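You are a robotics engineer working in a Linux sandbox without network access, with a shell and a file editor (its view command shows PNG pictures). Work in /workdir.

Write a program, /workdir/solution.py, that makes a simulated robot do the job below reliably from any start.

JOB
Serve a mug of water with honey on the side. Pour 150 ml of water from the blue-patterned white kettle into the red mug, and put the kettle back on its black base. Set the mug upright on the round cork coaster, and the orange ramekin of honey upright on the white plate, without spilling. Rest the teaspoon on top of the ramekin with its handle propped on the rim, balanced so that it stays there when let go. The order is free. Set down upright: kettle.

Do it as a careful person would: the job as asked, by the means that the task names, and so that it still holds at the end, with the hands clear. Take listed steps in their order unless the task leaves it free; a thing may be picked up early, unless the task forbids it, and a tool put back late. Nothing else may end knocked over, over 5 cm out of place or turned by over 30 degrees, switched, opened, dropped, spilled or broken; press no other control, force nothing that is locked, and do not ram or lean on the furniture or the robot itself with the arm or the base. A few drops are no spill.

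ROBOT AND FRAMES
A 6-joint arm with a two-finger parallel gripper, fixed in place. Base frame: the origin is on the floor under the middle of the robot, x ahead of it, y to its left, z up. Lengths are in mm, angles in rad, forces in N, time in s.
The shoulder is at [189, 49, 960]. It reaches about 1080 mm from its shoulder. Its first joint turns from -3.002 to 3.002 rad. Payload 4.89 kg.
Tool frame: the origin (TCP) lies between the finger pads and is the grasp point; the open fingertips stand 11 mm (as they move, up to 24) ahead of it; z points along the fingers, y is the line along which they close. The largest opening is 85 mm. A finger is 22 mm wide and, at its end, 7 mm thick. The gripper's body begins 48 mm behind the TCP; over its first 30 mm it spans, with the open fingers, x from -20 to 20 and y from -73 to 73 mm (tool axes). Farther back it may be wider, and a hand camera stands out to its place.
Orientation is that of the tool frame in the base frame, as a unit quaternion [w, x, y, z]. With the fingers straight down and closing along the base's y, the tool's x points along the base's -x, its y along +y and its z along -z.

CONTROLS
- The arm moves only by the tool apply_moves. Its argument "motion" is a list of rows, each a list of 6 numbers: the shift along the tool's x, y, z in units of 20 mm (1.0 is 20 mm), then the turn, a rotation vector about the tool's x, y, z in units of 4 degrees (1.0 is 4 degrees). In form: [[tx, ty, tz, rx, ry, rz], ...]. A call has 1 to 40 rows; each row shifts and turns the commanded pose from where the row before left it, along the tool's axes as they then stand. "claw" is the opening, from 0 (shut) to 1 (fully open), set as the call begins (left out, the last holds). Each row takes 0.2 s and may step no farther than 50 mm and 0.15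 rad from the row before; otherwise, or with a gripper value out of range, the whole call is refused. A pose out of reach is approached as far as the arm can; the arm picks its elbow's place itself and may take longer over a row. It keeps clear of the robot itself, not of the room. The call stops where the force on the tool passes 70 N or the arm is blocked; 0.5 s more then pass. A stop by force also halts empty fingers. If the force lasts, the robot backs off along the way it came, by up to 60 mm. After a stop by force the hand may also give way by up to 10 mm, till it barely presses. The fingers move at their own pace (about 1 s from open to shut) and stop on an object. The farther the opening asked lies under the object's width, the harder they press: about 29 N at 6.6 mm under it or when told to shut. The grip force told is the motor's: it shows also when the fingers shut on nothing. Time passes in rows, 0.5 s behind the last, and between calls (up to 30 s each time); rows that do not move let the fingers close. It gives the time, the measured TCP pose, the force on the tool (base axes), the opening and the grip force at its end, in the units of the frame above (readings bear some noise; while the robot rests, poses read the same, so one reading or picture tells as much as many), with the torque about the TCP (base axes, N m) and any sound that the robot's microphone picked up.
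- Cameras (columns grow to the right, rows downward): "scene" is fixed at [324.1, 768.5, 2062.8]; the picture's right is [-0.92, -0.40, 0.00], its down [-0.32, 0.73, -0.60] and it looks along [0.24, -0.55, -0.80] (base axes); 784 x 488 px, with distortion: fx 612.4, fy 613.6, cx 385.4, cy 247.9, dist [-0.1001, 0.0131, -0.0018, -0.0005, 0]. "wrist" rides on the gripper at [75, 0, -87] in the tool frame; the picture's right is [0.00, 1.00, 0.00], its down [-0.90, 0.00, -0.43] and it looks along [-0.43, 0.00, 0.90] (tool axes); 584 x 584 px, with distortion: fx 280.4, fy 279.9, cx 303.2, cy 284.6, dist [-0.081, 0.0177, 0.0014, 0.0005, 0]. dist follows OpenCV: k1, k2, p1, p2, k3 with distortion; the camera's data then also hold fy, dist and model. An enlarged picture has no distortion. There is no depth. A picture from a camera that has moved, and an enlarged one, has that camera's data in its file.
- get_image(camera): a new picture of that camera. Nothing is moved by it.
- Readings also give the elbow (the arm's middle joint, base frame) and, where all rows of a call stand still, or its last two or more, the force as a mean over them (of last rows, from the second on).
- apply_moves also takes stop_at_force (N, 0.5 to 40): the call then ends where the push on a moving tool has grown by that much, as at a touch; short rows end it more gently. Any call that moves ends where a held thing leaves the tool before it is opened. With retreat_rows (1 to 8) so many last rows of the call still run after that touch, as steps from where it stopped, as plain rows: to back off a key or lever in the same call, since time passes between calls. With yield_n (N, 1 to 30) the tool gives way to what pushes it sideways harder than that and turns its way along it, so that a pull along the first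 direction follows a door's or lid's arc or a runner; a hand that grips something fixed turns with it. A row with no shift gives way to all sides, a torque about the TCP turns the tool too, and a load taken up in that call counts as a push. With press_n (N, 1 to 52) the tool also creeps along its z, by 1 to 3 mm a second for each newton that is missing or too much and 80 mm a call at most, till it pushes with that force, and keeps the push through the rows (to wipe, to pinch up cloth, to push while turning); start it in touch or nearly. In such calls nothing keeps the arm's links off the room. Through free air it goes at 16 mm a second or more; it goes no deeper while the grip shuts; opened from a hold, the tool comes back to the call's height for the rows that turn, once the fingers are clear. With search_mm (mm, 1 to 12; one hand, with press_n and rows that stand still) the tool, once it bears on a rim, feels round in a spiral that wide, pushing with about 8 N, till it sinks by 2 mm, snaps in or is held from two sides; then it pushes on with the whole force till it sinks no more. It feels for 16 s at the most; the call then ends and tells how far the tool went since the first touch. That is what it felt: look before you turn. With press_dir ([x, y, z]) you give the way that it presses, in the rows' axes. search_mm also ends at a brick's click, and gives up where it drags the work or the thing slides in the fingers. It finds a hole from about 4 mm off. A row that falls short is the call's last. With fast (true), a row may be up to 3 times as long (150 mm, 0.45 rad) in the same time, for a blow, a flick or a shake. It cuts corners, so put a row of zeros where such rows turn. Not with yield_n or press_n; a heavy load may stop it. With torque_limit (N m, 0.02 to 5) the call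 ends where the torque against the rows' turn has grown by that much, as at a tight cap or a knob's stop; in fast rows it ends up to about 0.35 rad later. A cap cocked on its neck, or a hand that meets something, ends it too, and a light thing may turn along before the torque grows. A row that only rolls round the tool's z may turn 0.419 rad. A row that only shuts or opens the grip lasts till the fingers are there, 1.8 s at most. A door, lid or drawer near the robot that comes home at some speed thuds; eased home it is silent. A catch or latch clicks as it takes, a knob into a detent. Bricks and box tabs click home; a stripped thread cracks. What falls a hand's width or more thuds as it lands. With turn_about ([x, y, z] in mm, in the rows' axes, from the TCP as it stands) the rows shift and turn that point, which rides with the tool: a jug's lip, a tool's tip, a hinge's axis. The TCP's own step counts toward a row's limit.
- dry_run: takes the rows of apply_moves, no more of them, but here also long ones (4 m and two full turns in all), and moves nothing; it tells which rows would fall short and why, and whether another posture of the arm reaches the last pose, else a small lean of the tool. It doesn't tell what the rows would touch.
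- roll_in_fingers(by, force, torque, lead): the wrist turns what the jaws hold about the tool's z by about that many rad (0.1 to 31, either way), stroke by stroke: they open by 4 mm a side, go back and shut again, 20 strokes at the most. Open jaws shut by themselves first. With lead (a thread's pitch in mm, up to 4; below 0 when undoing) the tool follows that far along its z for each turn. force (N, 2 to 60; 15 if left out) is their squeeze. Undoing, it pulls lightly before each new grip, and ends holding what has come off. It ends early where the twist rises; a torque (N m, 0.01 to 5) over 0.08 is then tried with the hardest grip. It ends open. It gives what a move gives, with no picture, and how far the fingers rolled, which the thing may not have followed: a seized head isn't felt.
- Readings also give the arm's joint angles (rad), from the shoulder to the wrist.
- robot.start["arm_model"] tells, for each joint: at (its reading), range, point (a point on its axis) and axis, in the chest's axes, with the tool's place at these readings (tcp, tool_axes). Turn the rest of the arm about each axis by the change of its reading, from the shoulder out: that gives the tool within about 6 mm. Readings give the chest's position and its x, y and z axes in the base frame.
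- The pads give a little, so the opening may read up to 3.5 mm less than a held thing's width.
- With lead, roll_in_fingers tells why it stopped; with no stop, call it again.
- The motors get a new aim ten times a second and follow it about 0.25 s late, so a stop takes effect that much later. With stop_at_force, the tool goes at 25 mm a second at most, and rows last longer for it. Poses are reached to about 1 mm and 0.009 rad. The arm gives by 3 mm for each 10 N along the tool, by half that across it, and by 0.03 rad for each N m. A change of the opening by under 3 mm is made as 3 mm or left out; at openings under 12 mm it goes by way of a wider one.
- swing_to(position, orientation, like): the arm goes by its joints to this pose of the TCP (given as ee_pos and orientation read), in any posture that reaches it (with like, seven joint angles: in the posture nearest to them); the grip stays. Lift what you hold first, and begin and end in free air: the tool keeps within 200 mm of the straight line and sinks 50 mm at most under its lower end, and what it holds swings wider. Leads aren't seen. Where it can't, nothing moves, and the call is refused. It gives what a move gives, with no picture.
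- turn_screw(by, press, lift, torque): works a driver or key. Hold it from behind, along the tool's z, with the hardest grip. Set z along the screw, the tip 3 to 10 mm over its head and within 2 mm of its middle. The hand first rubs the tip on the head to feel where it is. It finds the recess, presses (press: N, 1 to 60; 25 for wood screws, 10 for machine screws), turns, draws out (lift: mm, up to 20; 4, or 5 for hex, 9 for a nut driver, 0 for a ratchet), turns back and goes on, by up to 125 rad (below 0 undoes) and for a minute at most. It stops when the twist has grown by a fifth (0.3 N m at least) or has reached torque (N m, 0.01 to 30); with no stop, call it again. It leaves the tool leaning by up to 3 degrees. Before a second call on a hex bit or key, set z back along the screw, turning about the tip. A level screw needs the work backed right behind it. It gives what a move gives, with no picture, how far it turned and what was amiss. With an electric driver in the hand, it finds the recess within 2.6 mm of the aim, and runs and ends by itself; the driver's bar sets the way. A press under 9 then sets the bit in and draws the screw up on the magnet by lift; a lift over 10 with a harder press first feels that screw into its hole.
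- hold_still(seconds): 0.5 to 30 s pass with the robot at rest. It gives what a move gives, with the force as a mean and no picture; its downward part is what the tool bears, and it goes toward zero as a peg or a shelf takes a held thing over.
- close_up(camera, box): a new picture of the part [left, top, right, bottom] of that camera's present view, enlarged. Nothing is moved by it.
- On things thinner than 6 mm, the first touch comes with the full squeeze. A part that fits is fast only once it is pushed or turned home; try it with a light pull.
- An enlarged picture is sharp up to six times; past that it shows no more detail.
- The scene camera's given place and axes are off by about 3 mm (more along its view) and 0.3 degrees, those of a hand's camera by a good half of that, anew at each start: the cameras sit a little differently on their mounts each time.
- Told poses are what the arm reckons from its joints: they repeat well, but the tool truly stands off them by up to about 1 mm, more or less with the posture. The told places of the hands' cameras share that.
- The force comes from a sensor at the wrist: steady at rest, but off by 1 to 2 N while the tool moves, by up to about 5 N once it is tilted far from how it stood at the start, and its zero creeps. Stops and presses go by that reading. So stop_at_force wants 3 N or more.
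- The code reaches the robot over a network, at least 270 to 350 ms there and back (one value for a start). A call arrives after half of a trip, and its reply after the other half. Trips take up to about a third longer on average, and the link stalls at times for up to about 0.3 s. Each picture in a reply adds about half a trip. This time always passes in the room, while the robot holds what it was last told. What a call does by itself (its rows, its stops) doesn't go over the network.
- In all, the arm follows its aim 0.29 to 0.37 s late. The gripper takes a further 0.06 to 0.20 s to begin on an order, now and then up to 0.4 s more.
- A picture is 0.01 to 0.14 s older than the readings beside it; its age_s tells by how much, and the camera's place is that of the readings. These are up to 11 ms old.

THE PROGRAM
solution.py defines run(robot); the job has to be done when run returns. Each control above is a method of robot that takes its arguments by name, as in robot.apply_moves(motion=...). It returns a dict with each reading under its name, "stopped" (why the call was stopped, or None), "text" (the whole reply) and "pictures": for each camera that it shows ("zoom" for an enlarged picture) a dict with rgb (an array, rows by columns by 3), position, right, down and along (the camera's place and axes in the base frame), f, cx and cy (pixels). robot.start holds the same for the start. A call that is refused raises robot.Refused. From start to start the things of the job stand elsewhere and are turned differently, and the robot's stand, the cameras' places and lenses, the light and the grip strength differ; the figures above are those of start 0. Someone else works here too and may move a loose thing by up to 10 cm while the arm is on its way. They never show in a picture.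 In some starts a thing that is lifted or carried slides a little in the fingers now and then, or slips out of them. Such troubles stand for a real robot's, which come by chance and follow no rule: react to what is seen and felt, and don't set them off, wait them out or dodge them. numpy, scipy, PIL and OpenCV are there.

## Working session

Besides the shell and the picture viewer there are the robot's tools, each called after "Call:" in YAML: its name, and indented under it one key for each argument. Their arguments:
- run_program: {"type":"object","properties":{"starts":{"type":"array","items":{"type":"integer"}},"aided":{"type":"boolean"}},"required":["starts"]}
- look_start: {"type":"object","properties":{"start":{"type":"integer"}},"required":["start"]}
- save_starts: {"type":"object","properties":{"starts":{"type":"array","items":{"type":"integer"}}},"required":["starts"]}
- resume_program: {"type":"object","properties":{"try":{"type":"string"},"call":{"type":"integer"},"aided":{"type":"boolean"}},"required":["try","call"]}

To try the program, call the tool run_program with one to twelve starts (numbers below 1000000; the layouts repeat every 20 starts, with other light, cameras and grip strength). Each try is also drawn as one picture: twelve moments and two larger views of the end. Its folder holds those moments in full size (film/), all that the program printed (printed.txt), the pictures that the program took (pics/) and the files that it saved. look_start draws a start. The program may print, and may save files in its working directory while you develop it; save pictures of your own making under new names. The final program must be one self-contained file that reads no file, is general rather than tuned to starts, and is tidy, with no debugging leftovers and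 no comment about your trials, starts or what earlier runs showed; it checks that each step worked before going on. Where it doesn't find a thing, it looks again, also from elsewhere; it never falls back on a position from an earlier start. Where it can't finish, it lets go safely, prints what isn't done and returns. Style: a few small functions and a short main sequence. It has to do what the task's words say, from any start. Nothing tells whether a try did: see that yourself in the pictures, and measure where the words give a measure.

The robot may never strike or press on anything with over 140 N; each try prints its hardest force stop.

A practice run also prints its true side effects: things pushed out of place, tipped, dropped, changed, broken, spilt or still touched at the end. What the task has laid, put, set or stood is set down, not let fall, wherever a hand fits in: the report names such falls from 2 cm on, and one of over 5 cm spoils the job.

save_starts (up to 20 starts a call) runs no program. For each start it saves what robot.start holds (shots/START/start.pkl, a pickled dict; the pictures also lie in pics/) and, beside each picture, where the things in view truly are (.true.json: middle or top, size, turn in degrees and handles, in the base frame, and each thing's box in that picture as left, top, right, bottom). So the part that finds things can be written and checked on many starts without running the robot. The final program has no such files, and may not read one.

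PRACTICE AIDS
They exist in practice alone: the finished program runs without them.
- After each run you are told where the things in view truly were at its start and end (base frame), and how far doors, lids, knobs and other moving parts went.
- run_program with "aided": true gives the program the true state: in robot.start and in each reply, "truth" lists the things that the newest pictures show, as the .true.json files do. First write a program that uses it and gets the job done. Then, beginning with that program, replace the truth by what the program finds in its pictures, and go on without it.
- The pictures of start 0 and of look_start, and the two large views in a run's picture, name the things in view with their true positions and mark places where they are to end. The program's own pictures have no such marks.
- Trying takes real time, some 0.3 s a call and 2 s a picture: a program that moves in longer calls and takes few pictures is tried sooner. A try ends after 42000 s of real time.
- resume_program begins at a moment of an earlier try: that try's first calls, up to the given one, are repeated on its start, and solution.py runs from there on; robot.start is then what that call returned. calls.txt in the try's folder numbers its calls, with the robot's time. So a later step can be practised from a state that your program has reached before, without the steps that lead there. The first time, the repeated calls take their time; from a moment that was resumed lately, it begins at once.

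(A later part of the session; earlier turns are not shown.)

```bash
cd /workdir; cat src/h_pour.py src/z_main.py; cat dev/log.py dev/build.py; ls dev tmp runs
```

```text
# ---------------------------------------------------------------- the kettle

PAST_KETTLE = np.array([-0.534, 0.413, 0.738])      # a line of sight of the hand's camera that stays free
SPOUT_TURNS = (105, 90, 120, 75, 135, 60, 45)
DRY_TILT = 48


def turn_wrist(arm, level):
    """Take the posture for a level hand, or that for a hand that points down."""
    if (arm.joints[4] < 0) != level:
        down = arm.solve(HUB, arm.zero)
        flipped = np.r_[down[:3], down[3] - np.pi / 2, -0.5, 0.8]
        arm.travel([[arm.links(down if level else flipped)[0]]])
        arm.swing(flipped if level else down)


def track(arm):
    """Look how the kettle sits in the hand, for it turns in the fingers as it is tilted."""
    kettle = best_kettle(arm.look(), [arm.pose @ spin("z", turn) @ arm.in_hand for turn in (0, 10, -10, 22, -22)])
    if kettle is None or not arm.gripping:
        raise Trouble("the kettle is not in the hand")
    arm.in_hand = inv(arm.pose) @ kettle
    return kettle


def steady(arm, goal):
    """Move till the kettle is seen to be in this pose."""
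    for _ in range(5):
        arm.move(goal @ inv(arm.in_hand), speed=70, turn=15)
        error = inv(goal) @ track(arm)
        if norm(error[:3, 3]) < 3 and tilt_of(error) < 2:
            return


def handle_grips(kettle):
    """Level poses of the hand, low on the handle with one finger through it; askew ones need less reach."""
    for askew in (0, 5, 10, 15):
        yield kettle @ shift(-113.5, 0, 71.5) @ spin("z", askew) @ spin("y", 28) @ spin("x", 90) @ spin("z", 180) \
            @ shift(0, 0, -10)


def take_kettle(arm):
    find_kettle(arm)
    turn_wrist(arm, level=True)
    before = arm.things["kettle"]
    _, grip, _ = arm.travel(([grip @ shift(0, 0, -70), grip, raised(grip, 60)] for grip in handle_grips(before)),
                            touching="kettle", gap=OPEN["kettle"][0])
    kettle = best_kettle(arm.look(), [before])
    if kettle is None or apart(kettle, before) > 25:
        raise Trouble("the kettle has moved")
    kettle = standing(kettle)
    grip = kettle @ inv(before) @ grip
    arm.things.update(kettle=kettle, base=raised(kettle, -SEAT["base"]))
    arm.held = "kettle"
    arm.move(grip @ shift(0, 0, -45))
    arm.move(grip, touch=8)
    if arm.stopped:
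        raise Trouble("the fingers did not get astride the kettle's handle")
    arm.grip(0)
    arm.in_hand = inv(arm.pose) @ kettle
    arm.move(raised(arm.pose, 45), speed=20)
    track(arm)
    steady(arm, raised(kettle, 60))


def peek(arm, point, tilt, slope, height, turns):
    """Hold the kettle so that the camera sees a point past it, from this height and at least this steeply."""
    def hand_for(turn):
        for lean in range(0, 26, 5):
            hand = spin("z", turn) @ spin("x", lean) @ spin("y", tilt) @ inv(arm.in_hand)
            ray = hand[:3, :3] @ PAST_KETTLE
            if -ray[2] > np.sin(np.radians(slope)):
                break
        return shift(*(point + ray * height / ray[2] - put(hand, CAMERA))) @ hand

    arm.travel(([hand_for(turn)] for turn in turns), speed=120, turn=18)
    track(arm)
    return arm.look()


def measure(arm):
    """Look into the mug with the kettle in the hand: where it stands, and how many ml it holds."""
    for _ in range(3):
        before = arm.things["mug"]
        view = peek(arm, put(before, [0, 0, 93]), DRY_TILT, 46, 340, SPOUT_TURNS)
        mug = spot(view, "mug", before, 130)
        if mug is not None and apart(mug, before) < 25:
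            view = arm.enlarge(view, put(mug, [0, 0, 80]), 60)
            mug = spot(view, "mug", mug, 5)
            if mug is not None:
                return water_in(view, mug)
        if mug is not None:
            arm.things["mug"] = mug
    raise Trouble("the mug is not to be seen")


def pouring(arm, turn, tilt):
    """The hand's pose for the tilted kettle, with its spout as low over the mug as its body allows."""
    height = 93 + np.interp(tilt, [45, 55, 62, 70, 75], [135, 80, 32, 16, 12])
    kettle = shift(*arm.things["mug"][:3, 3]) @ spin("z", turn) @ shift(-14, 0, height) @ spin("y", tilt)
    return kettle @ shift(*-SPOUT) @ inv(arm.in_hand)


def let_run(arm, amount):
    """Hold still while water runs, till this amount is out or the flow ebbs; how much has run.

    The scale's zero jumps with every move, so only changes at rest are used, and the flow
    is reckoned back to the end of the move and on to the next one.
    """
    readings = [arm.weigh(1), arm.weigh(1)]
    while True:
        loads, times = np.array(readings).T
        flows = -np.diff(loads) / np.diff(times)
        run = 2 * flows[0] + loads[0] - loads[-1] + 1.5 * flows[-1]
        if run + flows[-1] > amount or flows[-1] < 2.5:
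            return run
        readings.append(arm.weigh(1))


def pour(arm, amount, tilt):
    """Tilt on from this tilt till about the amount has run, and tilt back; the tilt that was reached."""
    start, *_ = arm.travel(([pouring(arm, turn, angle) for angle in (DRY_TILT, 62, 80, 100)] for turn in SPOUT_TURNS),
                           touching="mug", speed=120, turn=18)
    turn = bearing((start @ arm.in_hand)[:, 1]) - 90
    for angle in np.arange(55, tilt - 3, 8):
        track(arm)
        arm.move(pouring(arm, turn, angle), speed=70, turn=15)
    poured = 0
    while poured < amount - 4 and tilt < 105:
        track(arm)
        arm.move(pouring(arm, turn, tilt), speed=70, turn=15)
        run = let_run(arm, amount - poured)
        poured += run if poured or run > 8 else 0
        tilt += np.clip((amount - poured) / 40, 0.8, 2)
    arm.move(*(pouring(arm, turn, angle) for angle in (tilt - 8, min(tilt - 12, 62), DRY_TILT)), speed=100, turn=25)
    return tilt


def fill_mug(arm):
    """Pour in rounds, the first one short on purpose, and read the level in the mug after each."""
    tilt = 60
    for _ in range(6):
        missing = WANTED_ML - measure(arm)
        if missing < 7:
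            return
        tilt = pour(arm, missing - 25 if missing > 60 else missing, tilt - 2)
    raise Trouble("the mug does not fill")


def right_kettle(arm):
    """Bring the kettle upright around the hand."""
    for _ in range(5):
        kettle = track(arm)
        if tilt_of(kettle) < 4:
            return
        goal = spin("z", bearing(kettle[:, 1]) - 90) @ spin("y", max(0, tilt_of(kettle) - 30)) @ inv(arm.in_hand)
        goal[:3, 3] = arm.pose[:3, 3]
        arm.travel(([raised(goal, rise)] for rise in (0, 60, 120)), speed=120, turn=15)


def return_kettle(arm):
    right_kettle(arm)
    base = arm.things["base"]
    turn = bearing(base[:, 0])
    seen = spot(peek(arm, put(base, [0, 0, 22]), 0, 0, 210, (turn + 50, turn + 65, turn + 35)), "base", base, 110)
    if seen is not None and apart(seen, base) > 12:
        base = arm.things["base"] = seen @ spin("z", turn)
    homes = [raised(base, SEAT["base"]) @ spin("z", askew) for askew in (0, 8, 16, 24)]
    _, down = arm.travel(([raised(home, 55) @ inv(arm.in_hand), home @ inv(arm.in_hand)] for home in homes),
                         speed=120, turn=18)
    home = down @ arm.in_hand
    track(arm)
    steady(arm, raised(home, 25))
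    set_down(arm, home @ inv(arm.in_hand), force=10)
    kettle = best_kettle(arm.look(), [home])
    if kettle is None or tilt_of(kettle) > 2.5 or apart(kettle, home) > 10:
        raise Trouble("the kettle does not stand on its base")
    turn_wrist(arm, level=False)


def serve_water(arm):
    take_kettle(arm)
    fill_mug(arm)
    return_kettle(arm)


# ---------------------------------------------------------------- the job

def let_go(arm):
    """Put back whatever is in the hand, and draw the hand away."""
    if arm.held == "kettle" and arm.gripping:
        return_kettle(arm)
    elif arm.held and arm.gripping:
        down = arm.things[arm.held] @ inv(arm.in_hand)
        arm.travel([[raised(down, CARRY_HEIGHT[arm.held])]], speed=120)
        set_down(arm, down)
    elif arm.held:
        arm.things[arm.held] = arm.pose @ arm.in_hand
        arm.things[arm.held][2, 3] = COUNTER
        release(arm)
    turn_wrist(arm, level=False)


def attempt(arm, step, *names):
    """Do a step, starting it anew if it goes wrong; whether it got done."""
    for _ in range(4):
        try:
            let_go(arm)
            step(arm, *names)
            return True
        except (Trouble, arm.robot.Refused) as trouble:
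            print(f"Trouble: {trouble}")
    return False


def survey(arm):
    view = View(arm.robot.start["pictures"]["scene"])
    arm.things = {name: scene_guess(view, name) for name in ("mug", "ramekin", "coaster", "plate")}
    find_kettle(arm)
    find(arm, "mug")


def run(robot):
    arm = Arm(robot)
    if not attempt(arm, survey):
        print("Not done: the whole job")
        return
    attempt(arm, serve, "ramekin", "plate")
    done = {"water in the mug, kettle on its base": attempt(arm, bring_mug) and attempt(arm, serve_water)}
    for name, support in (("mug", "coaster"), ("ramekin", "plate"), ("spoon", "ramekin")):
        done[f"{name} on the {support}"] = attempt(arm, serve, name, support)
    attempt(arm, lambda arm: arm.travel([[HUB]]))
    print("Done" if all(done.values()) else "Not done: " + "; ".join(part for part in done if not done[part]))
# ======== development wrapper ========
import pickle as _pk, sys as _sys, traceback as _tb
np.set_printoptions(suppress=True, precision=1, linewidth=220)
_L = {"calls": [], "t": 0.0, "truth": {}, "states": {}, "views": [], "arm": None}
_NAME = {'mug': 'mug', 'ramekin': 'ramekin', 'coaster': 'cork coaster', 'plate': 'side plate', 'spoon': 'teaspoon', 'kettle': 'ceramic kettle'}
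def _p(*a): print("%3d %5.1f" % (len(_L["calls"]), _L["t"]), *a)
def _truth(r):
    t = r.get("truth")
    if t is not None and r.get("pictures"):
        t = t["things"] if isinstance(t, dict) else t
        _L["truth"] = {x["name"]: x for x in t}
class _Robot:
    def __init__(s, robot): s.r = robot; s.start = robot.start; s.Refused = robot.Refused; _truth(s.start)
    def __getattr__(s, name):
        def call(**kw):
            a = _L["arm"]
            if a is not None: _L["states"][len(_L["calls"])] = {k: (dict(v) if k == "things" else v) for k, v in a.__dict__.items() if k != "robot"}
            r = getattr(s.r, name)(**kw); _L["t"] = r.get("time", _L["t"]); _truth(r)
            _L["calls"].append((name, kw, {k: ({c: {x: y for x, y in p.items() if x != "rgb"} for c, p in v.items()} if k == "pictures" else v) for k, v in r.items()}))
            snd = [l for l in r["text"].split("\n") if "sound" in l or "hear" in l]
            if r.get("stopped") or snd or "stop_at_force" in kw or kw.get("claw") == 0:
                _p("   ", name, "STOP" if r.get("stopped") else "", str(r.get("stopped"))[:150], r.get("ee_pos"), "F", r.get("force"), "gap", r.get("finger_gap"), r.get("finger_force"), snd)
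            return r
        return call
def _tr(name, pose):
    t = _L["truth"].get(_NAME.get(name))
    if t is None or pose is None: return "" if t is None else "truth %s" % t["centre"]
    if name == "kettle": return "err c %s h %s tilt %s" % (put(pose, [-6.5, 0, 89]) - t["centre"], put(pose, [-125.6, 0, 115]) - t["handles"][0], t["tilt"])
    c = np.array(t["centre"], float); c[2] = t["foot_top_z"][0]; yaw = t["yaw"] + 90 * (name == "spoon")
    if name == "mug": c[:2] -= 19.5 * np.array([np.cos(np.radians(yaw)), np.sin(np.radians(yaw))])
    return "err %s" % (pose[:3, 3] - c) + (" dyaw %.1f" % ((bearing(pose[:, 0]) - yaw + 180) % 360 - 180) if name in ("mug", "spoon") else "") + " tilt %s" % t["tilt"]
def _wrap(name, show, owner=None):
    f = getattr(owner, name) if owner else globals()[name]
    def g(*a, **k):
        out = f(*a, **k); show(out, *a, **k); return out
    setattr(owner, name, g) if owner else globals().__setitem__(name, g)
def _enter(name):
    f = globals()[name]
    def g(*a, **k):
        _p("==", name, [x if isinstance(x, str) else round(float(x), 1) for x in a[1:] if isinstance(x, (str, float, int))]); return f(*a, **k)
    globals()[name] = g
_wrap("best_circle", lambda o, *a: _L.__setitem__("score", o[1])); _wrap("best_spoon", lambda o, *a: _L.__setitem__("score", o[1]))
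def _spot(o, view, name, near, reach):
    _L["views"].append((len(_L["calls"]), name, near, reach, view.grey, o, _L["score"]))
    _p("spot", name, reach, "score %.2f" % _L["score"], None if o is None else o[:3, 3], _tr(name, o))
_wrap("spot", _spot)
def _kettle(o, view, guesses):
    a = _L["arm"]
    if o is None: return _p("kettle None", len(blue_rays(view)))
    h = inv(o) @ a.pose; rays = blue_rays(view)
    _p("kettle", o[:3, 3], "tilt %.1f beta %.1f" % (tilt_of(o), bearing(o[:, 1]) - 90), "tcp", h[:3, 3], "phi %.1f psi %.1f lean %.1f" % (np.degrees(np.arctan2(h[2, 0], -h[2, 1])), bearing(h[:, 2]) + 90, -np.degrees(np.arcsin(h[2, 2]))),
       "gap", _L["gap"], "share %.2f" % np.mean(off_pattern(o, view.eye, rays) < 3.5), _tr("kettle", o))
_wrap("best_kettle", _kettle)
_wrap("note", lambda o, a, r: _L.update(gap=r["finger_gap"], arm=a if hasattr(a, "in_hand") else _L["arm"]), Arm)
_wrap("water_in", lambda o, v, m: _p("WATER %.1f" % o, "view %.1f" % np.degrees(np.arcsin((v.eye[2] - m[2, 3] - 93) / norm(v.eye - put(m, [0, 0, 93]))))))
_wrap("weigh", lambda o, a, s: _p("      load %.1f" % o[0]), Arm)
_wrap("let_run", lambda o, a, n: _p("run %.1f of %.1f" % (o, n)))
_wrap("spot_kettle", lambda o, a: _p("spot_kettle", None if o is None else (o[:3, 3], round(bearing(o[:, 0]), 1))))
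_wrap("lies_on", lambda o, a, n, s: _p("lies_on", n, s, o))
for _n in ("serve", "pick_up", "carry_to", "set_down", "bring_mug", "take_kettle", "measure", "pour", "right_kettle", "return_kettle"): _enter(_n)
_run = run
def run(robot):
    try: globals().get("_main", _run)(_Robot(robot))
    except Exception: print(_tb.format_exc())
    _L.pop("arm"); _pk.dump(_L, open("log.pkl", "wb"))
import sys,glob
src=''.join(open(f).read() for f in sorted(glob.glob('/workdir/src/*.py')))
for extra in sys.argv[1:]: src+='\n\n'+open(extra).read()
open('/workdir/solution.py','w').write(src); print(len(src.split('\n')),'lines')
dev:
base.py
build.py
e1.py
e2.py
e3.py
e4.py
e5.py
e6.py
e7.py
e8.py
kin.py
log.py
mock.py
mont.py
t1.py
t2.py
t3.py

runs:
002_start0
003_start0
004_start0
005_start0
006_start0
007_start0
008_start0
008_start6
008_start8
008_start9
009_start0
010_start0

tmp:
a.png
b.png
chk.py
g1.py
g2.py
g3.py
g4.py
g5.py
g6.py
g7.py
g8.py
lay.py
m.png
m0.png
m1.png
m2.png
m3.png
o.png
p1.py
r1.py
v1.py
v2.py
v3.py
v4.py
```

```bash
cd /workdir; tail -60 runs/010_start0/printed.txt; ls runs/010_start0/pics runs/010_start0/film; cat dev/e7.py; cat dev/e8.py
```

```text
 67 122.2 == right_kettle []
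 68 122.2 kettle [854.2 -29.1 960.3] tilt 34.9 beta 36.6 tcp [-53.7 -77.1 206.9] phi -39.2 psi -29.6 lean -18.2 gap 16.3 share 1.00 err c [-148.    78.1  -19.7] h [-96.8  32.4  12.1] tilt 127
Trouble: there is no clear way
 68 122.2 == return_kettle []
 68 122.2 == right_kettle []
 69 122.2 kettle [854.2 -29.1 960.3] tilt 34.9 beta 36.6 tcp [-53.7 -77.1 206.9] phi -39.2 psi -29.6 lean -18.2 gap 16.3 share 1.00 err c [-148.    78.1  -19.7] h [-96.8  32.4  12.1] tilt 127
Trouble: there is no clear way
 69 122.2 == return_kettle []
 69 122.2 == right_kettle []
 70 122.2 kettle [854.2 -29.1 960.3] tilt 34.9 beta 36.6 tcp [-53.7 -77.1 206.9] phi -39.2 psi -29.6 lean -18.2 gap 16.3 share 1.00 err c [-148.    78.1  -19.7] h [-96.8  32.4  12.1] tilt 127
Trouble: there is no clear way
 70 122.2 == return_kettle []
 70 122.2 == right_kettle []
 71 122.2 kettle [854.2 -29.1 960.3] tilt 34.9 beta 36.6 tcp [-53.7 -77.1 206.9] phi -39.2 psi -29.6 lean -18.2 gap 16.3 share 1.00 err c [-148.    78.1  -19.7] h [-96.8  32.4  12.1] tilt 127
Trouble: there is no clear way
 71 122.2 == return_kettle []
 71 122.2 == right_kettle []
 72 122.2 kettle [854.2 -29.1 960.3] tilt 34.9 beta 36.6 tcp [-53.7 -77.1 206.9] phi -39.2 psi -29.6 lean -18.2 gap 16.3 share 1.00 err c [-148.    78.1  -19.7] h [-96.8  32.4  12.1] tilt 127
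Trouble: there is no clear way
 72 122.2 == return_kettle []
 72 122.2 == right_kettle []
 73 122.2 kettle [854.2 -29.1 960.3] tilt 34.9 beta 36.6 tcp [-53.7 -77.1 206.9] phi -39.2 psi -29.6 lean -18.2 gap 16.3 share 1.00 err c [-148.    78.1  -19.7] h [-96.8  32.4  12.1] tilt 127
Trouble: there is no clear way
 73 122.2 == return_kettle []
 73 122.2 == right_kettle []
 74 122.2 kettle [854.2 -29.1 960.3] tilt 34.9 beta 36.6 tcp [-53.7 -77.1 206.9] phi -39.2 psi -29.6 lean -18.2 gap 16.3 share 1.00 err c [-148.    78.1  -19.7] h [-96.8  32.4  12.1] tilt 127
Trouble: there is no clear way
 74 122.2 == return_kettle []
 74 122.2 == right_kettle []
 75 122.2 kettle [854.2 -29.1 960.3] tilt 34.9 beta 36.6 tcp [-53.7 -77.1 206.9] phi -39.2 psi -29.6 lean -18.2 gap 16.3 share 1.00 err c [-148.    78.1  -19.7] h [-96.8  32.4  12.1] tilt 127
Trouble: there is no clear way
 75 122.2 == return_kettle []
 75 122.2 == right_kettle []
 76 122.2 kettle [854.2 -29.1 960.3] tilt 34.9 beta 36.6 tcp [-53.7 -77.1 206.9] phi -39.2 psi -29.6 lean -18.2 gap 16.3 share 1.00 err c [-148.    78.1  -19.7] h [-96.8  32.4  12.1] tilt 127
Trouble: there is no clear way
 76 122.2 == return_kettle []
 76 122.2 == right_kettle []
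 77 122.2 kettle [854.2 -29.1 960.3] tilt 34.9 beta 36.6 tcp [-53.7 -77.1 206.9] phi -39.2 psi -29.6 lean -18.2 gap 16.3 share 1.00 err c [-148.    78.1  -19.7] h [-96.8  32.4  12.1] tilt 127
Trouble: there is no clear way
 77 122.2 == return_kettle []
 77 122.2 == right_kettle []
 78 122.2 kettle [854.2 -29.1 960.3] tilt 34.9 beta 36.6 tcp [-53.7 -77.1 206.9] phi -39.2 psi -29.6 lean -18.2 gap 16.3 share 1.00 err c [-148.    78.1  -19.7] h [-96.8  32.4  12.1] tilt 127
Trouble: there is no clear way
 78 122.2 == return_kettle []
 78 122.2 == right_kettle []
 79 122.2 kettle [854.2 -29.1 960.3] tilt 34.9 beta 36.6 tcp [-53.7 -77.1 206.9] phi -39.2 psi -29.6 lean -18.2 gap 16.3 share 1.00 err c [-148.    78.1  -19.7] h [-96.8  32.4  12.1] tilt 127
Trouble: there is no clear way
 79 122.2 == return_kettle []
 79 122.2 == right_kettle []
 80 122.2 kettle [854.2 -29.1 960.3] tilt 34.9 beta 36.6 tcp [-53.7 -77.1 206.9] phi -39.2 psi -29.6 lean -18.2 gap 16.3 share 1.00 err c [-148.    78.1  -19.7] h [-96.8  32.4  12.1] tilt 127
Trouble: there is no clear way
 80 122.2 == return_kettle []
 80 122.2 == right_kettle []
 81 122.2 kettle [854.2 -29.1 960.3] tilt 34.9 beta 36.6 tcp [-53.7 -77.1 206.9] phi -39.2 psi -29.6 lean -18.2 gap 16.3 share 1.00 err c [-148.    78.1  -19.7] h [-96.8  32.4  12.1] tilt 127
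Trouble: there is no clear way
 81 122.2 == return_kettle []
 81 122.2 == right_kettle []
 82 122.2 kettle [854.2 -29.1 960.3] tilt 34.9 beta 36.6 tcp [-53.7 -77.1 206.9] phi -39.2 psi -29.6 lean -18.2 gap 16.3 share 1.00 err c [-148.    78.1  -19.7] h [-96.8  32.4  12.1] tilt 127
Trouble: there is no clear way
Not done: water in the mug, kettle on its base; mug on the coaster; ramekin on the plate; spoon on the ramekin
runs/010_start0/film:
00_0s.png
01_15s.png
02_27s.png
03_39s.png
04_52s.png
05_65s.png
06_71s.png
07_85s.png
08_98s.png
09_111s.png
10_125s.png
11_136s.png

runs/010_start0/pics:
000_scene.json
000_scene.png
000_wrist.json
000_wrist.png
002_wrist.json
002_wrist.png
003_zoom.json
003_zoom.png
006_wrist.json
006_wrist.png
009_wrist.json
009_wrist.png
011_wrist.json
011_wrist.png
014_wrist.json
014_wrist.png
022_wrist.json
022_wrist.png
030_wrist.json
030_wrist.png
032_wrist.json
032_wrist.png
035_wrist.json
035_wrist.png
037_wrist.json
037_wrist.png
039_wrist.json
039_wrist.png
053_wrist.json
053_wrist.png
055_wrist.json
055_wrist.png
056_zoom.json
056_zoom.png
059_wrist.json
059_wrist.png
060_zoom.json
060_zoom.png
066_wrist.json
066_wrist.png
072_wrist.json
072_wrist.png
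075_wrist.json
075_wrist.png
077_wrist.json
077_wrist.png
080_wrist.json
080_wrist.png
082_wrist.json
082_wrist.png
083_wrist.json
083_wrist.png
084_wrist.json
084_wrist.png
085_wrist.json
085_wrist.png
087_wrist.json
087_wrist.png
088_wrist.json
088_wrist.png
089_wrist.json
089_wrist.png
090_wrist.json
090_wrist.png
091_wrist.json
091_wrist.png
092_wrist.json
092_wrist.png
093_wrist.json
093_wrist.png
094_wrist.json
094_wrist.png
095_wrist.json
095_wrist.png
097_wrist.json
097_wrist.png
098_wrist.json
098_wrist.png
099_wrist.json
099_wrist.png
100_wrist.json
100_wrist.png
101_wrist.json
101_wrist.png
102_wrist.json
102_wrist.png

def run(robot):
    np.set_printoptions(suppress=True, precision=1)
    a = Arm(robot); kin = Kin(robot.start); T = truth(robot.start); sc = robot.start["pictures"]["scene"]
    beta = D(37); u = heading(beta); t = heading(beta - np.pi/2)
    K = np.array(T["ceramic kettle"]["centre"]) + 6.5*u; K[2] = 0
    M = np.array(T["mug"]["centre"]) - 19.5*heading(D(T["mug"]["yaw"])); M[2] = 0
    PITCH = D(3); n = [0]
    def ori(beta, roll): return turn(heading(beta), PITCH) @ side(beta, roll)
    state = {}
    def show(tag, pic=False, s=1):
        r = robot.hold_still(seconds=s); p, R = pose_of(r); roll = np.degrees(np.arctan2(R[2, 0], -R[2, 1]))
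        print(tag, r["time"], "roll %.2f pitch %.1f" % (roll, np.degrees(np.arcsin(R[2, 2]))), r["mean force"], r["ft_torque"], r["finger_gap"], r["finger_force"], [l for l in r["text"].split("\n") if "sound" in l or "hear" in l or "hardest" in l])
        if pic:
            r2 = robot.get_image(camera="wrist"); pickle.dump(r2, open(f"h{n[0]}.pkl", "wb")); n[0] += 1; k = truth(r2).get("ceramic kettle")
            if k:
                c, h = np.array(k["centre"]), np.array(k["handles"][0]); v = c - h; uu = heading(np.arctan2(v[1], v[0])); tt = np.cross(uu, UP)
                th = -np.arctan2(v[2], v @ uu) - np.arctan2(26, 119.1); d = turn(-tt, -th) @ (p - h)
                state.update(phi=roll - np.degrees(th), s=d @ uu - 125.6, z=d[2] + 1046, d=d @ tt)
                print("      tilt %.1f/%d" % (np.degrees(th), k["tilt"]), "dyaw %.1f" % np.degrees(np.arcsin(uu @ R[:, 2])), {k: round(float(v), 1) for k, v in state.items()})
        return r["mean force"][2]
    a.go([560, -50, 1130], down(0), claw=52/85)
    q = q6(a.last); q[3] -= np.pi/2; q[4] = -0.5; q[5] = 0.8
    swing(a, kin, q)
    def at(s, z, d, roll): return K + s*u + z*UP + d*t, ori(beta, D(roll))
    a.path([at(-123, 1130, -100, 52), at(-123, 1036, -50, 52)])
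    r = a.go(*at(-123, 1036, -8, 52), step=10); w_empty = show("in")
    a.path([at(-121, 1036.5, -8, 35), at(-120, 1040, -8, 30), at(-120, 1050, -8, 30)], step=3, turn=0.04); show("up", True)
    a.go(*at(-120, 1150, -8, 30), step=15)
    def held(lip, beta, th):
        u = heading(beta); t = heading(beta - np.pi/2); Q = turn(-t, th)
        return np.array(lip) + Q @ ((state["s"] - 125)*u + (state["z"] - 1099)*UP + state["d"]*t), ori(beta, D(state["phi"]) + th)
    beta = D(80); u = heading(beta)
    a.path([held(K + [-90, 100, 1225], D(50), 0), held(M - 12*u + 1225*UP, beta, 0)], step=20, turn=0.05)
    def lip(th): return M - 12*u + UP*(915 + max(125, 168*np.cos(th) - 48*np.sin(th) + 50, 93 + 15 + 28*np.tan(D(75) - th)))
    show(0, True)
    a.path([held(lip(D(t)), beta, D(t)) for t in (10, 20, 30)], step=15, turn=0.05)
    w0 = show(30, True, 2)
    th = 36
    while th < 64:
        th += 2
        a.go(*held(lip(D(th)), beta, D(th)), step=10, turn=0.03)
        w = show(th, th in (44, 52, 60))
        if w - w0 > 0.3: break
    zoom_at(a, sc, "scene", M + 1010*UP, 100)
    for i in range(5): w = show(th)
    zoom_at(a, sc, "scene", M + 1010*UP, 100)
    while th < 66 and w - w0 < 1.3:
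        th += 1
        a.go(*held(lip(D(th)), beta, D(th)))
        for i in range(3): w = show(th)
    show(th, True)
    a.path([held(lip(D(t)), beta, D(t)) for t in (th-5, 38, 30)], step=15, turn=0.05)
    show(30, True, 2); zoom_at(a, sc, "scene", M + 1010*UP, 100)

def run(robot):
    np.set_printoptions(suppress=True, precision=1)
    a = Arm(robot); kin = Kin(robot.start); T = truth(robot.start); sc = robot.start["pictures"]["scene"]
    beta = D(37); u = heading(beta); t = heading(beta - np.pi/2)
    K = np.array(T["ceramic kettle"]["centre"]) + 6.5*u; K[2] = 0
    M = np.array(T["mug"]["centre"]) - 19.5*heading(D(T["mug"]["yaw"])); M[2] = 0
    n = [0]; state = {}
    def show(tag, pic=False, s=1):
        r = robot.hold_still(seconds=s); p, R = pose_of(r); roll = np.degrees(np.arctan2(R[2, 0], -R[2, 1]))
        print(tag, r["time"], "roll %.2f pitch %.1f" % (roll, np.degrees(np.arcsin(R[2, 2]))), r["mean force"], r["ft_torque"], r["finger_gap"], r["finger_force"], [l for l in r["text"].split("\n") if "sound" in l or "hear" in l or "hardest" in l])
        if pic:
            r2 = robot.get_image(camera="wrist"); pickle.dump(r2, open(f"h{n[0]}.pkl", "wb")); n[0] += 1; k = truth(r2).get("ceramic kettle")
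            if k:
                c, h = np.array(k["centre"]), np.array(k["handles"][0]); v = c - h; uu = heading(np.arctan2(v[1], v[0])); tt = np.cross(uu, UP)
                if uu @ np.cross(UP, R[:, 2]) < 0: uu, tt = -uu, -tt
                th = -np.arctan2(v[2], v @ uu) - np.arctan2(26, 119.1); d = turn(-tt, -th) @ (p - h)
                state.update(phi=roll - np.degrees(th), s=d @ uu - 125.6, z=d[2] + 1046, d=d @ tt, th=np.degrees(th))
                print("      tilt %.1f/%d" % (np.degrees(th), k["tilt"]), "dyaw %.1f" % np.degrees(np.arcsin(uu @ R[:, 2])), {k: round(float(v), 1) for k, v in state.items()})
        return r["mean force"][2]
    a.go([560, -50, 1130], down(0), claw=42/85)
    q = q6(a.last); q[3] -= np.pi/2; q[4] = -0.5; q[5] = 0.8
    swing(a, kin, q)
    def at(s, z, d, roll): return K + s*u + z*UP + d*t, side(beta, D(roll))
    S, Z, DD, PHI = -117.5, 1005, -10, 48
    a.path([at(S, 1130, -100, PHI), at(S, Z, -50, PHI)])
    a.go(*at(S, Z, DD, PHI), step=10); show("in", True)
    a.claw(0, 8); show("shut", True)
    a.go(*at(S, Z + 12, DD, PHI), step=3); show("up12", True)
    a.go(*at(S, Z + 30, DD, PHI), step=4); show("up30", True)
    def held(lip, beta, th):
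        u = heading(beta); t = heading(beta - np.pi/2); Q = turn(-t, th)
        return np.array(lip) + Q @ ((state["s"] - 125)*u + (state["z"] - 1099)*UP + state["d"]*t), side(beta, D(state["phi"]) + th)
    a.go(*held(K + 125*u + 1140*UP, beta, 0), step=6, turn=0.04); show("level", True)
    if abs(state["th"]) > 12:
        a.go(*held(K + 125*u + 1140*UP, beta, 0), step=6, turn=0.04); show("level2", True)
        if abs(state["th"]) > 12: return
    a.go(*held(K + 125*u + 1220*UP, beta, 0), step=15)
    beta = D(80); u = heading(beta)
    a.path([held(K + [-90, 100, 1225], D(50), 0), held(M - 12*u + 1225*UP, beta, 0)], step=20, turn=0.05)
    def lip(th): return M - 12*u + UP*(915 + max(108, 168*np.cos(th) - 48*np.sin(th) + 50, 93 + 15 + 28*np.tan(D(75) - th)))
    show(0, True)
    for ths in ((10, 20, 30), (40, 45), (50, 55), (60,)):
        a.path([held(lip(D(t)), beta, D(t)) for t in ths], step=15, turn=0.05); w0 = show(ths[-1], True)
    th = 60; total = 0
    while th < 90 and total < 1.2:
        th += 2
        a.go(*held(lip(D(th)), beta, D(th)), step=10, turn=0.03)
        w1 = show(th, th % 4 == 0, 0.5); w = show(th); zoom_at(a, sc, "scene", M + 1030*UP, 100)
        total = w - w0
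        if w - w1 > 0.06:
            for i in range(8):
                w1, w = w, show(th); total = w - w0
                if total > 1.3 or w - w1 < 0.02: break
    a.path([held(lip(D(t)), beta, D(t)) for t in (th-5, 60)], step=15, turn=0.05); show(60, True, 2)
    for ths in ((50, 45), (40, 30), (20, 10, 0)):
        a.path([held(lip(D(t)), beta, D(t)) for t in ths], step=15, turn=0.05); show(ths[-1], True)
    zoom_at(a, sc, "scene", M + 1010*UP, 100)
```

View /workdir/tmp/m.png

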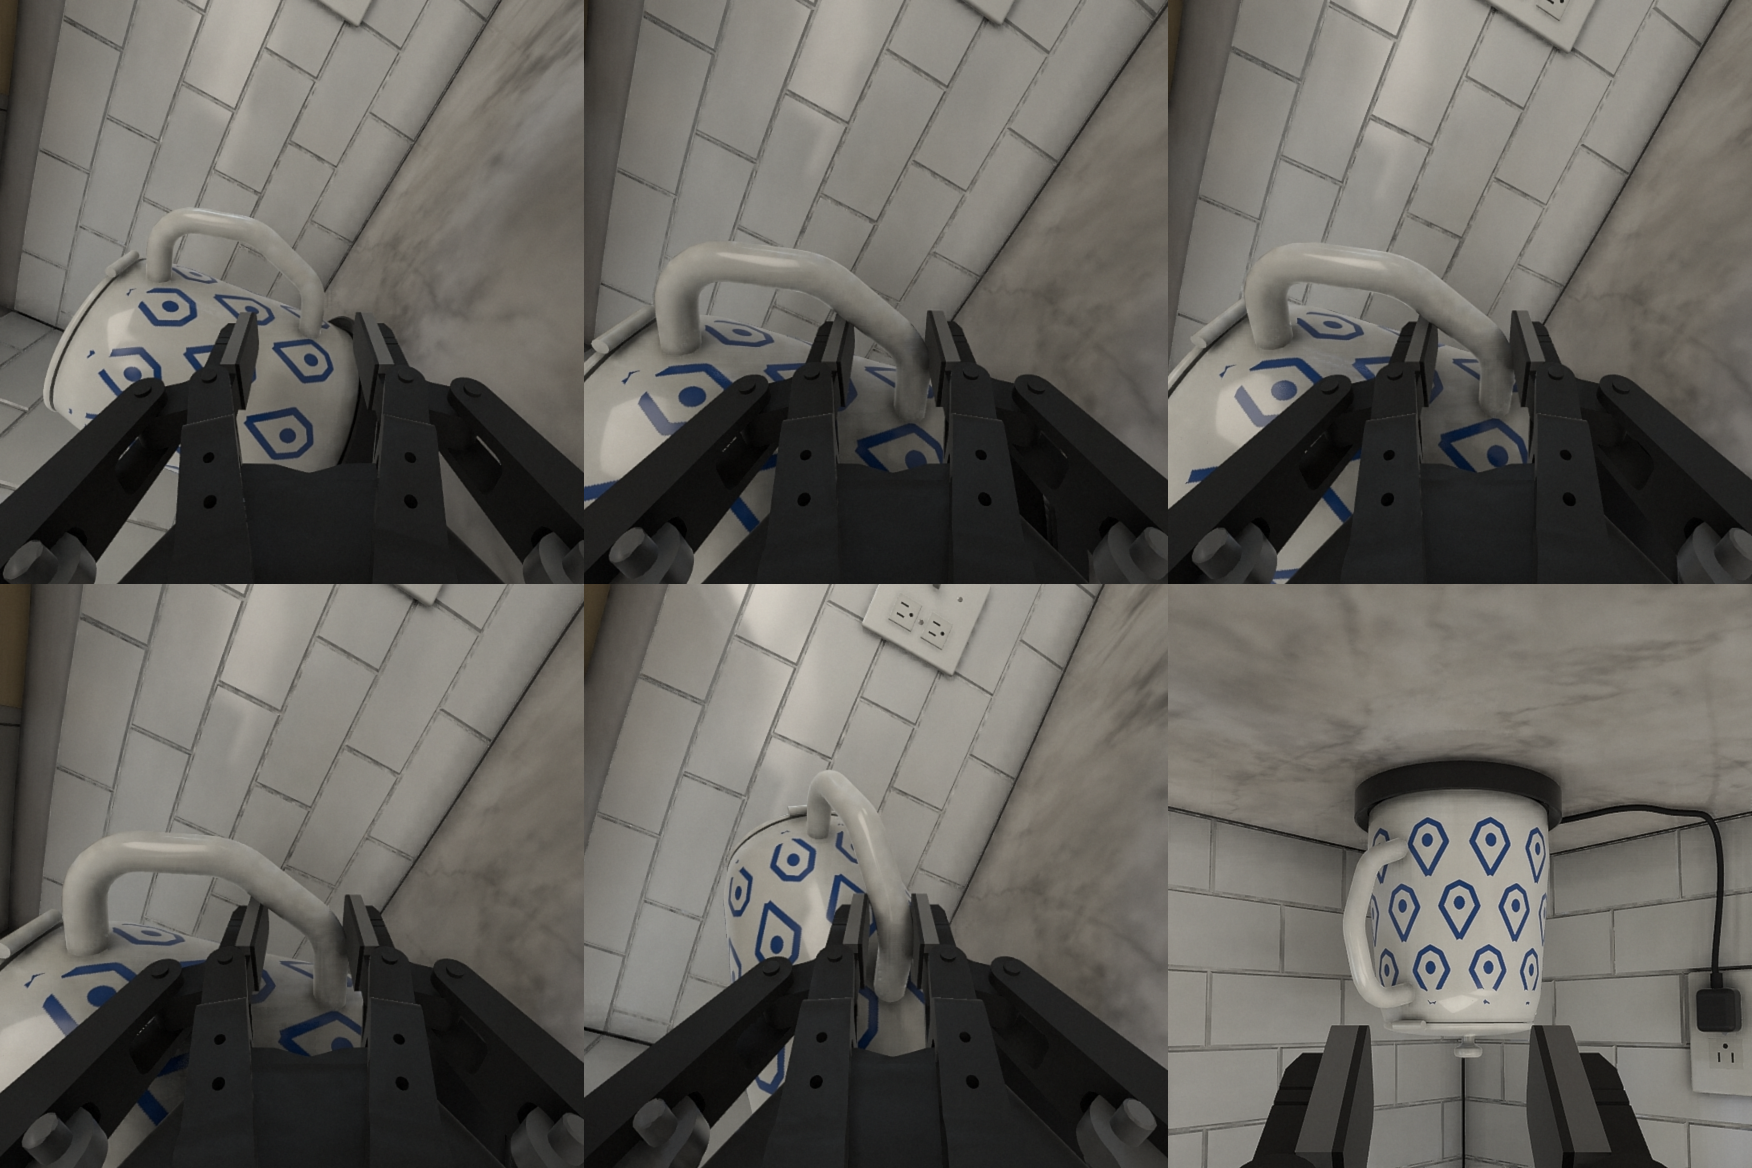

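```bash
cd /workdir; grep -n "" runs/010_start0/printed.txt | sed -n 30,62p | cut -c1-260; for s in 0 6 8 9; do echo == $s; head -22 runs/008_start$s/printed.txt | cut -c1-170; done; python3 -c "import mujoco" ; nproc; free -g
```

```text
30: 44  80.3 kettle [ 613.7  -48.8 1143.6] tilt 76.8 beta 4.1 tcp [-24.4   2.8  48.8] phi 79.1 psi -82.3 lean 72.7 gap 30.0 share 1.00 err c [-502.2  -14.7  137.6] h [-460.5   49.4    1.7] tilt 0
31: 44  80.3 spot_kettle None
32: 47  84.9 kettle [1035.2  -35.7  931.3] tilt 0.6 beta 0.8 tcp [-469.7  191.2  204.1] phi -89.7 psi 69.1 lean 30.6 gap 30.0 share 0.98 err c [-0.2  4.6  0.3] h [-25.6  74.1  -0.9] tilt 0
33: 47  84.9 spot_kettle (array([1035.2,  -35.7,  931. ]), np.float64(36.8))
34: 51  98.0 kettle [1033.3  -36.6  931.1] tilt 0.6 beta 36.7 tcp [-121.1   79.4   70.8] phi 28.5 psi 4.8 lean 0.7 gap 44.8 share 0.98 err c [-0.8 -0.4  0. ] h [-2.5 -0.5 -0.8] tilt 0
35: 53 102.8     apply_moves  None [935.8, -97.4, 1002.6] F [2.0, 1.7, -0.4] gap 44.8 0.1 []
36: 54 105.0     apply_moves  None [935.9, -97.6, 1002.8] F [1.9, 1.3, -0.3] gap 31.4 28.7 []
37: 56 109.3 kettle [1022.9  -34.7  972.2] tilt 1.9 beta 42.4 tcp [-110.5   11.4   73.3] phi 26.5 psi -0.6 lean 0.7 gap 34.4 share 0.96 err c [-1.1  0.7  1.3] h [-1.8 -1.7 -1.4] tilt 3
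38: 58 111.4 kettle [1037.6  -44.7  988.5] tilt 2.0 beta 30.6 tcp [-111.8   11.1   73. ] phi 25.6 psi 5.8 lean -0.9 gap 34.8 share 0.98 err c [-0.4  0.3  0.5] h [-1.1 -1.9 -1.6] tilt 3
39: 60 114.4 kettle [1015.1  -21.4  988.9] tilt 3.7 beta 51.4 tcp [-108.5   11.8   72.8] phi 24.0 psi -8.8 lean 1.9 gap 35.9 share 0.98 err c [-3.4  2.1  0.9] h [-1.3 -2.1 -1.6] tilt 4
40: 62 117.9 kettle [733.6 -21.  991.3] tilt 66.8 beta 25.7 tcp [-54.4 -76.6 207.1] phi -39.3 psi -29.7 lean -18.3 gap 20.0 share 0.99 err c [-232.6  102.4  -35.1] h [-119.7   46.8   30. ] tilt 55
41:Trouble: the arm fell short: None
42: 63 122.2 == return_kettle []
43: 63 122.2 == right_kettle []
44: 64 122.2 kettle [854.2 -29.1 960.3] tilt 34.9 beta 36.6 tcp [-53.7 -77.1 206.9] phi -39.2 psi -29.6 lean -18.2 gap 16.3 share 1.00 err c [-148.    78.1  -19.7] h [-96.8  32.4  12.1] tilt 127
45:Trouble: there is no clear way
46: 64 122.2 == return_kettle []
47: 64 122.2 == right_kettle []
48: 65 122.2 kettle [854.2 -29.1 960.3] tilt 34.8 beta 36.6 tcp [-53.6 -77.2 206.9] phi -39.2 psi -29.5 lean -18.2 gap 16.3 share 1.00 err c [-148.1   78.1  -19.6] h [-96.9  32.4  12.2] tilt 127
49:Trouble: there is no clear way
50: 65 122.2 == return_kettle []
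51: 65 122.2 == right_kettle []
52: 66 122.2 kettle [854.2 -29.1 960.3] tilt 34.8 beta 36.6 tcp [-53.6 -77.2 206.9] phi -39.2 psi -29.5 lean -18.2 gap 16.3 share 1.00 err c [-148.1   78.1  -19.6] h [-96.9  32.4  12.2] tilt 127
53:Trouble: there is no clear way
54: 66 122.2 == return_kettle []
55: 66 122.2 == right_kettle []
56: 67 122.2 kettle [854.2 -29.1 960.3] tilt 34.9 beta 36.6 tcp [-53.7 -77.1 206.9] phi -39.2 psi -29.6 lean -18.2 gap 16.3 share 1.00 err c [-148.    78.1  -19.7] h [-96.8  32.4  12.1] tilt 127
57:Trouble: there is no clear way
58: 67 122.2 == return_kettle []
59: 67 122.2 == right_kettle []
60: 68 122.2 kettle [854.2 -29.1 960.3] tilt 34.9 beta 36.6 tcp [-53.7 -77.1 206.9] phi -39.2 psi -29.6 lean -18.2 gap 16.3 share 1.00 err c [-148.    78.1  -19.7] h [-96.8  32.4  12.1] tilt 127
61:Trouble: there is no clear way
62: 68 122.2 == return_kettle []
== 0
in 14.6 roll 51.91 pitch -3.1 [2.19, 1.86, -0.2] [-0.11, -0.01, -0.33] 52.5 0.1 []
up 20.7 roll 30.58 pitch -2.8 [2.44, 1.54, -14.57] [-0.97, 1.4, -0.38] 53.6 17.1 []
      tilt -1.8/2 dyaw 0.5 {'phi': 32.4, 's': -119.9, 'z': 1034.7, 'd': -7.3}
0 32.8 roll 32.44 pitch -3.1 [1.41, 2.32, -14.88] [-1.63, 0.25, -0.35] 53.6 17.0 []
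      tilt -0.3/0 dyaw -0.6 {'phi': 32.8, 's': -119.5, 'z': 1035.1, 'd': -8.1}
30 39.7 roll 61.85 pitch -2.5 [1.37, 2.28, -15.31] [-1.23, 0.08, -0.32] 53.6 16.3 []
      tilt 29.0/29 dyaw -1.3 {'phi': 32.9, 's': -119.1, 'z': 1034.6, 'd': -7.9}
38 44.6 roll 71.41 pitch -3.4 [1.19, 2.09, -15.11] [-1.0, 0.09, -0.29] 53.3 16.1 []
40 47.9 roll 73.19 pitch -3.1 [1.22, 2.09, -15.44] [-1.0, 0.02, -0.24] 53.3 15.3 []
42 53.5 roll 77.98 pitch -3.2 [1.22, 2.28, -15.06] [-0.85, 0.14, -0.28] 51.1 10.9 []
44 56.9 roll 78.49 pitch -3.5 [1.21, 2.19, -14.97] [-0.86, 0.11, -0.35] 51.1 10.6 []
      tilt 45.9/46 dyaw -0.8 {'phi': 32.6, 's': -119.9, 'z': 1032.2, 'd': -8.1}
44 59.6 roll 78.49 pitch -3.5 [1.24, 2.21, -14.95] [-0.85, 0.13, -0.33] 51.1 10.8 []
44 61.5 roll 78.49 pitch -3.5 [1.19, 2.25, -14.9] [-0.86, 0.11, -0.3] 51.1 11.1 []
44 63.3 roll 78.49 pitch -3.5 [1.21, 2.27, -14.92] [-0.85, 0.17, -0.35] 51.1 10.4 []
44 65.1 roll 78.49 pitch -3.5 [1.21, 2.27, -14.92] [-0.86, 0.13, -0.31] 51.1 11.0 []
44 66.9 roll 78.49 pitch -3.5 [1.19, 2.26, -14.89] [-0.86, 0.1, -0.29] 51.1 10.7 []
45 70.5 roll 77.61 pitch -2.9 [0.97, 2.3, -15.17] [-0.87, 0.09, -0.34] 51.1 10.9 []
45 72.3 roll 77.61 pitch -2.9 [1.0, 2.33, -15.16] [-0.86, 0.11, -0.27] 51.1 10.4 []
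45 74.1 roll 77.61 pitch -2.9 [0.97, 2.36, -15.16] [-0.88, 0.05, -0.24] 51.1 11.2 []
46 77.1 roll 78.45 pitch -3.0 [0.96, 1.97, -14.95] [-0.84, 0.12, -0.24] 51.1 10.9 []
46 78.9 roll 78.45 pitch -3.0 [1.0, 1.96, -14.93] [-0.85, 0.11, -0.24] 51.1 10.8 []
== 6
in 12.9 roll 51.93 pitch -3.1 [0.59, -0.67, 1.7] [0.24, 0.2, 0.07] 52.5 0.1 []
up 19.0 roll 30.19 pitch -3.2 [0.64, -1.45, -13.18] [-0.72, 1.6, 0.13] 53.9 19.8 []
      tilt -1.9/2 dyaw 0.2 {'phi': 32.0, 's': -119.0, 'z': 1034.6, 'd': -8.3}
0 29.9 roll 32.03 pitch -2.9 [-0.18, -0.94, -13.66] [-1.5, 0.5, 0.24] 53.6 19.6 []
      tilt -0.4/1 dyaw -1.2 {'phi': 32.4, 's': -118.0, 'z': 1034.9, 'd': -7.9}
30 37.8 roll 61.24 pitch -3.0 [-0.11, -1.07, -13.17] [-1.12, 0.52, 0.24] 53.6 19.1 []
      tilt 28.4/28 dyaw -1.7 {'phi': 32.9, 's': -118.6, 'z': 1035.0, 'd': -8.0}
38 43.0 roll 73.14 pitch -3.3 [-0.55, -0.99, -12.59] [-0.87, 0.37, 0.16] 60.0 12.2 []
38 45.3 roll 73.33 pitch -3.7 [-0.28, -1.19, -8.69] [-0.8, 0.41, 0.17] 61.2 0.0 []
38 47.2 roll 72.91 pitch -3.5 [-0.39, -1.05, -8.35] [-0.87, 0.42, 0.22] 52.8 12.6 []
38 49.0 roll 73.16 pitch -3.5 [-0.19, -1.01, -8.32] [-1.05, 0.58, 0.07] 49.9 0.1 []
38 50.9 roll 72.85 pitch -3.8 [-0.31, -0.99, -9.3] [-0.76, 0.47, 0.24] 51.9 11.2 []
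38 52.8 roll 72.92 pitch -3.7 [-0.07, -1.02, -13.93] [-0.76, 0.46, 0.27] 51.9 11.2 []
39 56.4 roll 74.76 pitch -3.9 [0.11, -0.96, -13.98] [-0.73, 0.45, 0.19] 51.9 10.8 []
39 58.2 roll 74.76 pitch -3.9 [0.11, -1.0, -13.98] [-0.73, 0.43, 0.26] 51.9 10.8 []
39 60.1 roll 74.76 pitch -3.9 [0.07, -1.0, -13.97] [-0.74, 0.46, 0.18] 51.9 10.2 []
40 63.0 roll 72.88 pitch -3.1 [-0.63, -0.57, -14.27] [-0.82, 0.38, 0.14] 51.6 10.2 []
40 64.9 roll 72.88 pitch -3.1 [-0.62, -0.56, -14.25] [-0.81, 0.44, 0.12] 51.6 10.4 []
40 66.8 roll 72.88 pitch -3.1 [-0.64, -0.56, -14.25] [-0.8, 0.41, 0.14] 51.6 9.6 []
41 69.7 roll 73.69 pitch -3.0 [-0.2, -0.94, -14.09] [-0.79, 0.43, 0.26] 51.6 10.3 []
41 71.6 roll 73.69 pitch -3.0 [-0.21, -0.95, -14.1] [-0.78, 0.44, 0.2] 51.6 10.4 []
41 73.4 roll 73.69 pitch -3.0 [-0.23, -0.91, -14.12] [-0.78, 0.46, 0.2] 51.6 9.8 []
== 8
in 13.8 roll 52.27 pitch -3.2 [2.79, -0.77, 1.56] [0.17, 0.05, -0.36] 52.4 0.1 []
up 20.3 roll 29.67 pitch -3.1 [3.21, -0.79, -13.14] [-0.73, 1.52, -0.4] 53.2 20.9 []
      tilt -3.3/4 dyaw 0.7 {'phi': 32.9, 's': -120.1, 'z': 1035.3, 'd': -8.3}
0 31.6 roll 32.64 pitch -3.6 [2.93, -0.89, -15.38] [-1.62, 0.37, 0.0] 53.2 19.8 []
      tilt -0.9/1 dyaw 2.3 {'phi': 33.5, 's': -119.5, 'z': 1035.9, 'd': -8.7}
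30 39.4 roll 63.05 pitch -2.6 [3.18, -0.93, -15.41] [-1.22, 0.18, -0.03] 53.2 20.1 []
      tilt 29.1/29 dyaw -1.9 {'phi': 34.0, 's': -119.3, 'z': 1035.7, 'd': -9.3}
38 44.8 roll 76.38 pitch -3.6 [2.96, -0.93, -15.41] [-0.88, 0.15, -0.04] 52.8 1.9 []
40 48.0 roll 74.01 pitch -2.8 [3.06, -0.58, -15.63] [-0.92, 0.13, -0.09] 52.8 2.5 []
42 51.3 roll 75.76 pitch -3.1 [2.75, -0.86, -15.4] [-0.87, 0.17, -0.03] 52.8 1.8 []
44 54.6 roll 78.21 pitch -3.2 [2.62, -0.63, -15.64] [-0.83, 0.1, -0.09] 52.8 1.9 []
      tilt 47.0/47 dyaw -1.7 {'phi': 31.2, 's': -119.4, 'z': 1030.8, 'd': -9.3}
46 58.3 roll 77.19 pitch -2.8 [3.05, -0.79, -15.75] [-0.85, 0.07, -0.04] 52.8 2.0 []
48 61.5 roll 78.88 pitch -3.2 [2.69, -0.7, -15.41] [-0.8, 0.11, -0.07] 52.8 2.0 []
50 64.7 roll 80.96 pitch -2.8 [3.07, -1.12, -15.75] [-0.74, 0.06, -0.01] 52.8 3.0 []
52 67.9 roll 83.27 pitch -3.0 [2.89, -1.0, -15.51] [-0.68, 0.07, -0.02] 52.8 2.4 []
      tilt 52.4/52 dyaw -2.2 {'phi': 30.9, 's': -119.5, 'z': 1030.7, 'd': -8.8}
54 71.4 roll 84.62 pitch -2.8 [2.98, -1.17, -15.59] [-0.64, 0.04, 0.02] 52.8 1.8 []
56 74.7 roll 87.00 pitch -2.9 [2.79, -0.89, -15.29] [-0.57, 0.1, -0.07] 52.8 2.7 []
58 77.9 roll 88.95 pitch -2.9 [2.49, -0.48, -15.46] [-0.52, 0.06, -0.09] 52.8 2.6 []
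60 81.0 roll 90.64 pitch -2.8 [3.13, -1.32, -15.81] [-0.47, 0.0, 0.03] 52.8 2.3 []
      tilt 59.3/59 dyaw -2.2 {'phi': 31.4, 's': -119.3, 'z': 1031.3, 'd': -8.7}
== 9
in 14.4 roll 51.83 pitch -2.8 [-0.49, -1.81, -3.15] [-0.32, -0.26, 0.19] 52.4 0.0 []
up 19.2 roll 36.01 pitch -3.0 [1.84, -0.54, -6.15] [-0.37, -0.19, 0.28] 52.1 0.0 []
      tilt 0.1/0 dyaw 1.1 {'phi': 35.9, 's': -120.5, 'z': 1035.0, 'd': -9.2}
0 30.7 roll 34.30 pitch -1.1 [-0.43, -2.14, -17.5] [-1.79, -0.01, 0.31] 53.6 17.1 []
      tilt 0.1/1 dyaw -2.5 {'phi': 34.2, 's': -118.5, 'z': 1037.5, 'd': -8.8}
30 37.4 roll 63.24 pitch -2.7 [-0.4, -2.4, -17.59] [-1.36, -0.07, 0.36] 53.6 17.5 []
      tilt 28.6/29 dyaw -1.3 {'phi': 34.6, 's': -119.4, 'z': 1037.3, 'd': -8.9}
38 41.9 roll 73.12 pitch -3.2 [-0.38, -1.59, -17.83] [-1.12, -0.17, 0.24] 53.3 16.3 []
40 44.9 roll 74.67 pitch -3.0 [-0.45, -2.3, -17.5] [-1.07, -0.08, 0.34] 53.3 16.3 []
42 48.1 roll 76.89 pitch -3.0 [0.07, -2.2, -17.38] [-1.02, -0.14, 0.31] 52.7 15.1 []
44 52.6 roll 81.61 pitch -3.7 [-0.42, -2.17, -17.55] [-0.87, -0.13, 0.3] 52.7 2.3 []
      tilt 47.4/47 dyaw -1.7 {'phi': 34.2, 's': -120.1, 'z': 1036.1, 'd': -9.7}
46 56.1 roll 80.24 pitch -2.9 [0.09, -2.01, -17.59] [-0.93, -0.11, 0.24] 52.7 2.4 []
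48 59.3 roll 82.13 pitch -3.2 [0.16, -2.01, -17.78] [-0.84, -0.21, 0.24] 52.7 2.2 []
50 62.5 roll 84.08 pitch -3.0 [-0.17, -2.03, -18.06] [-0.81, -0.23, 0.29] 52.7 2.3 []
52 65.7 roll 85.87 pitch -3.0 [0.13, -1.83, -17.53] [-0.72, -0.13, 0.24] 52.7 2.0 []
      tilt 51.7/52 dyaw -1.1 {'phi': 34.2, 's': -120.0, 'z': 1036.0, 'd': -8.9}
54 69.4 roll 88.31 pitch -3.1 [-0.22, -2.22, -18.17] [-0.69, -0.3, 0.33] 52.7 2.8 []
56 72.6 roll 89.98 pitch -2.6 [0.1, -2.74, -17.63] [-0.63, -0.19, 0.37] 52.7 2.3 []
58 75.8 roll 91.98 pitch -3.1 [-0.35, -2.42, -17.6] [-0.57, -0.26, 0.35] 52.7 2.3 []
60 79.0 roll 94.00 pitch -3.1 [-0.25, -2.61, -17.39] [-0.5, -0.19, 0.32] 52.4 1.4 []
      tilt 59.3/59 dyaw -2.2 {'phi': 34.8, 's': -119.5, 'z': 1036.1, 'd': -9.2}
2
               total        used        free      shared  buff/cache   available
Mem:               3           0           3           0           0           3
Swap:              0           0           0
```

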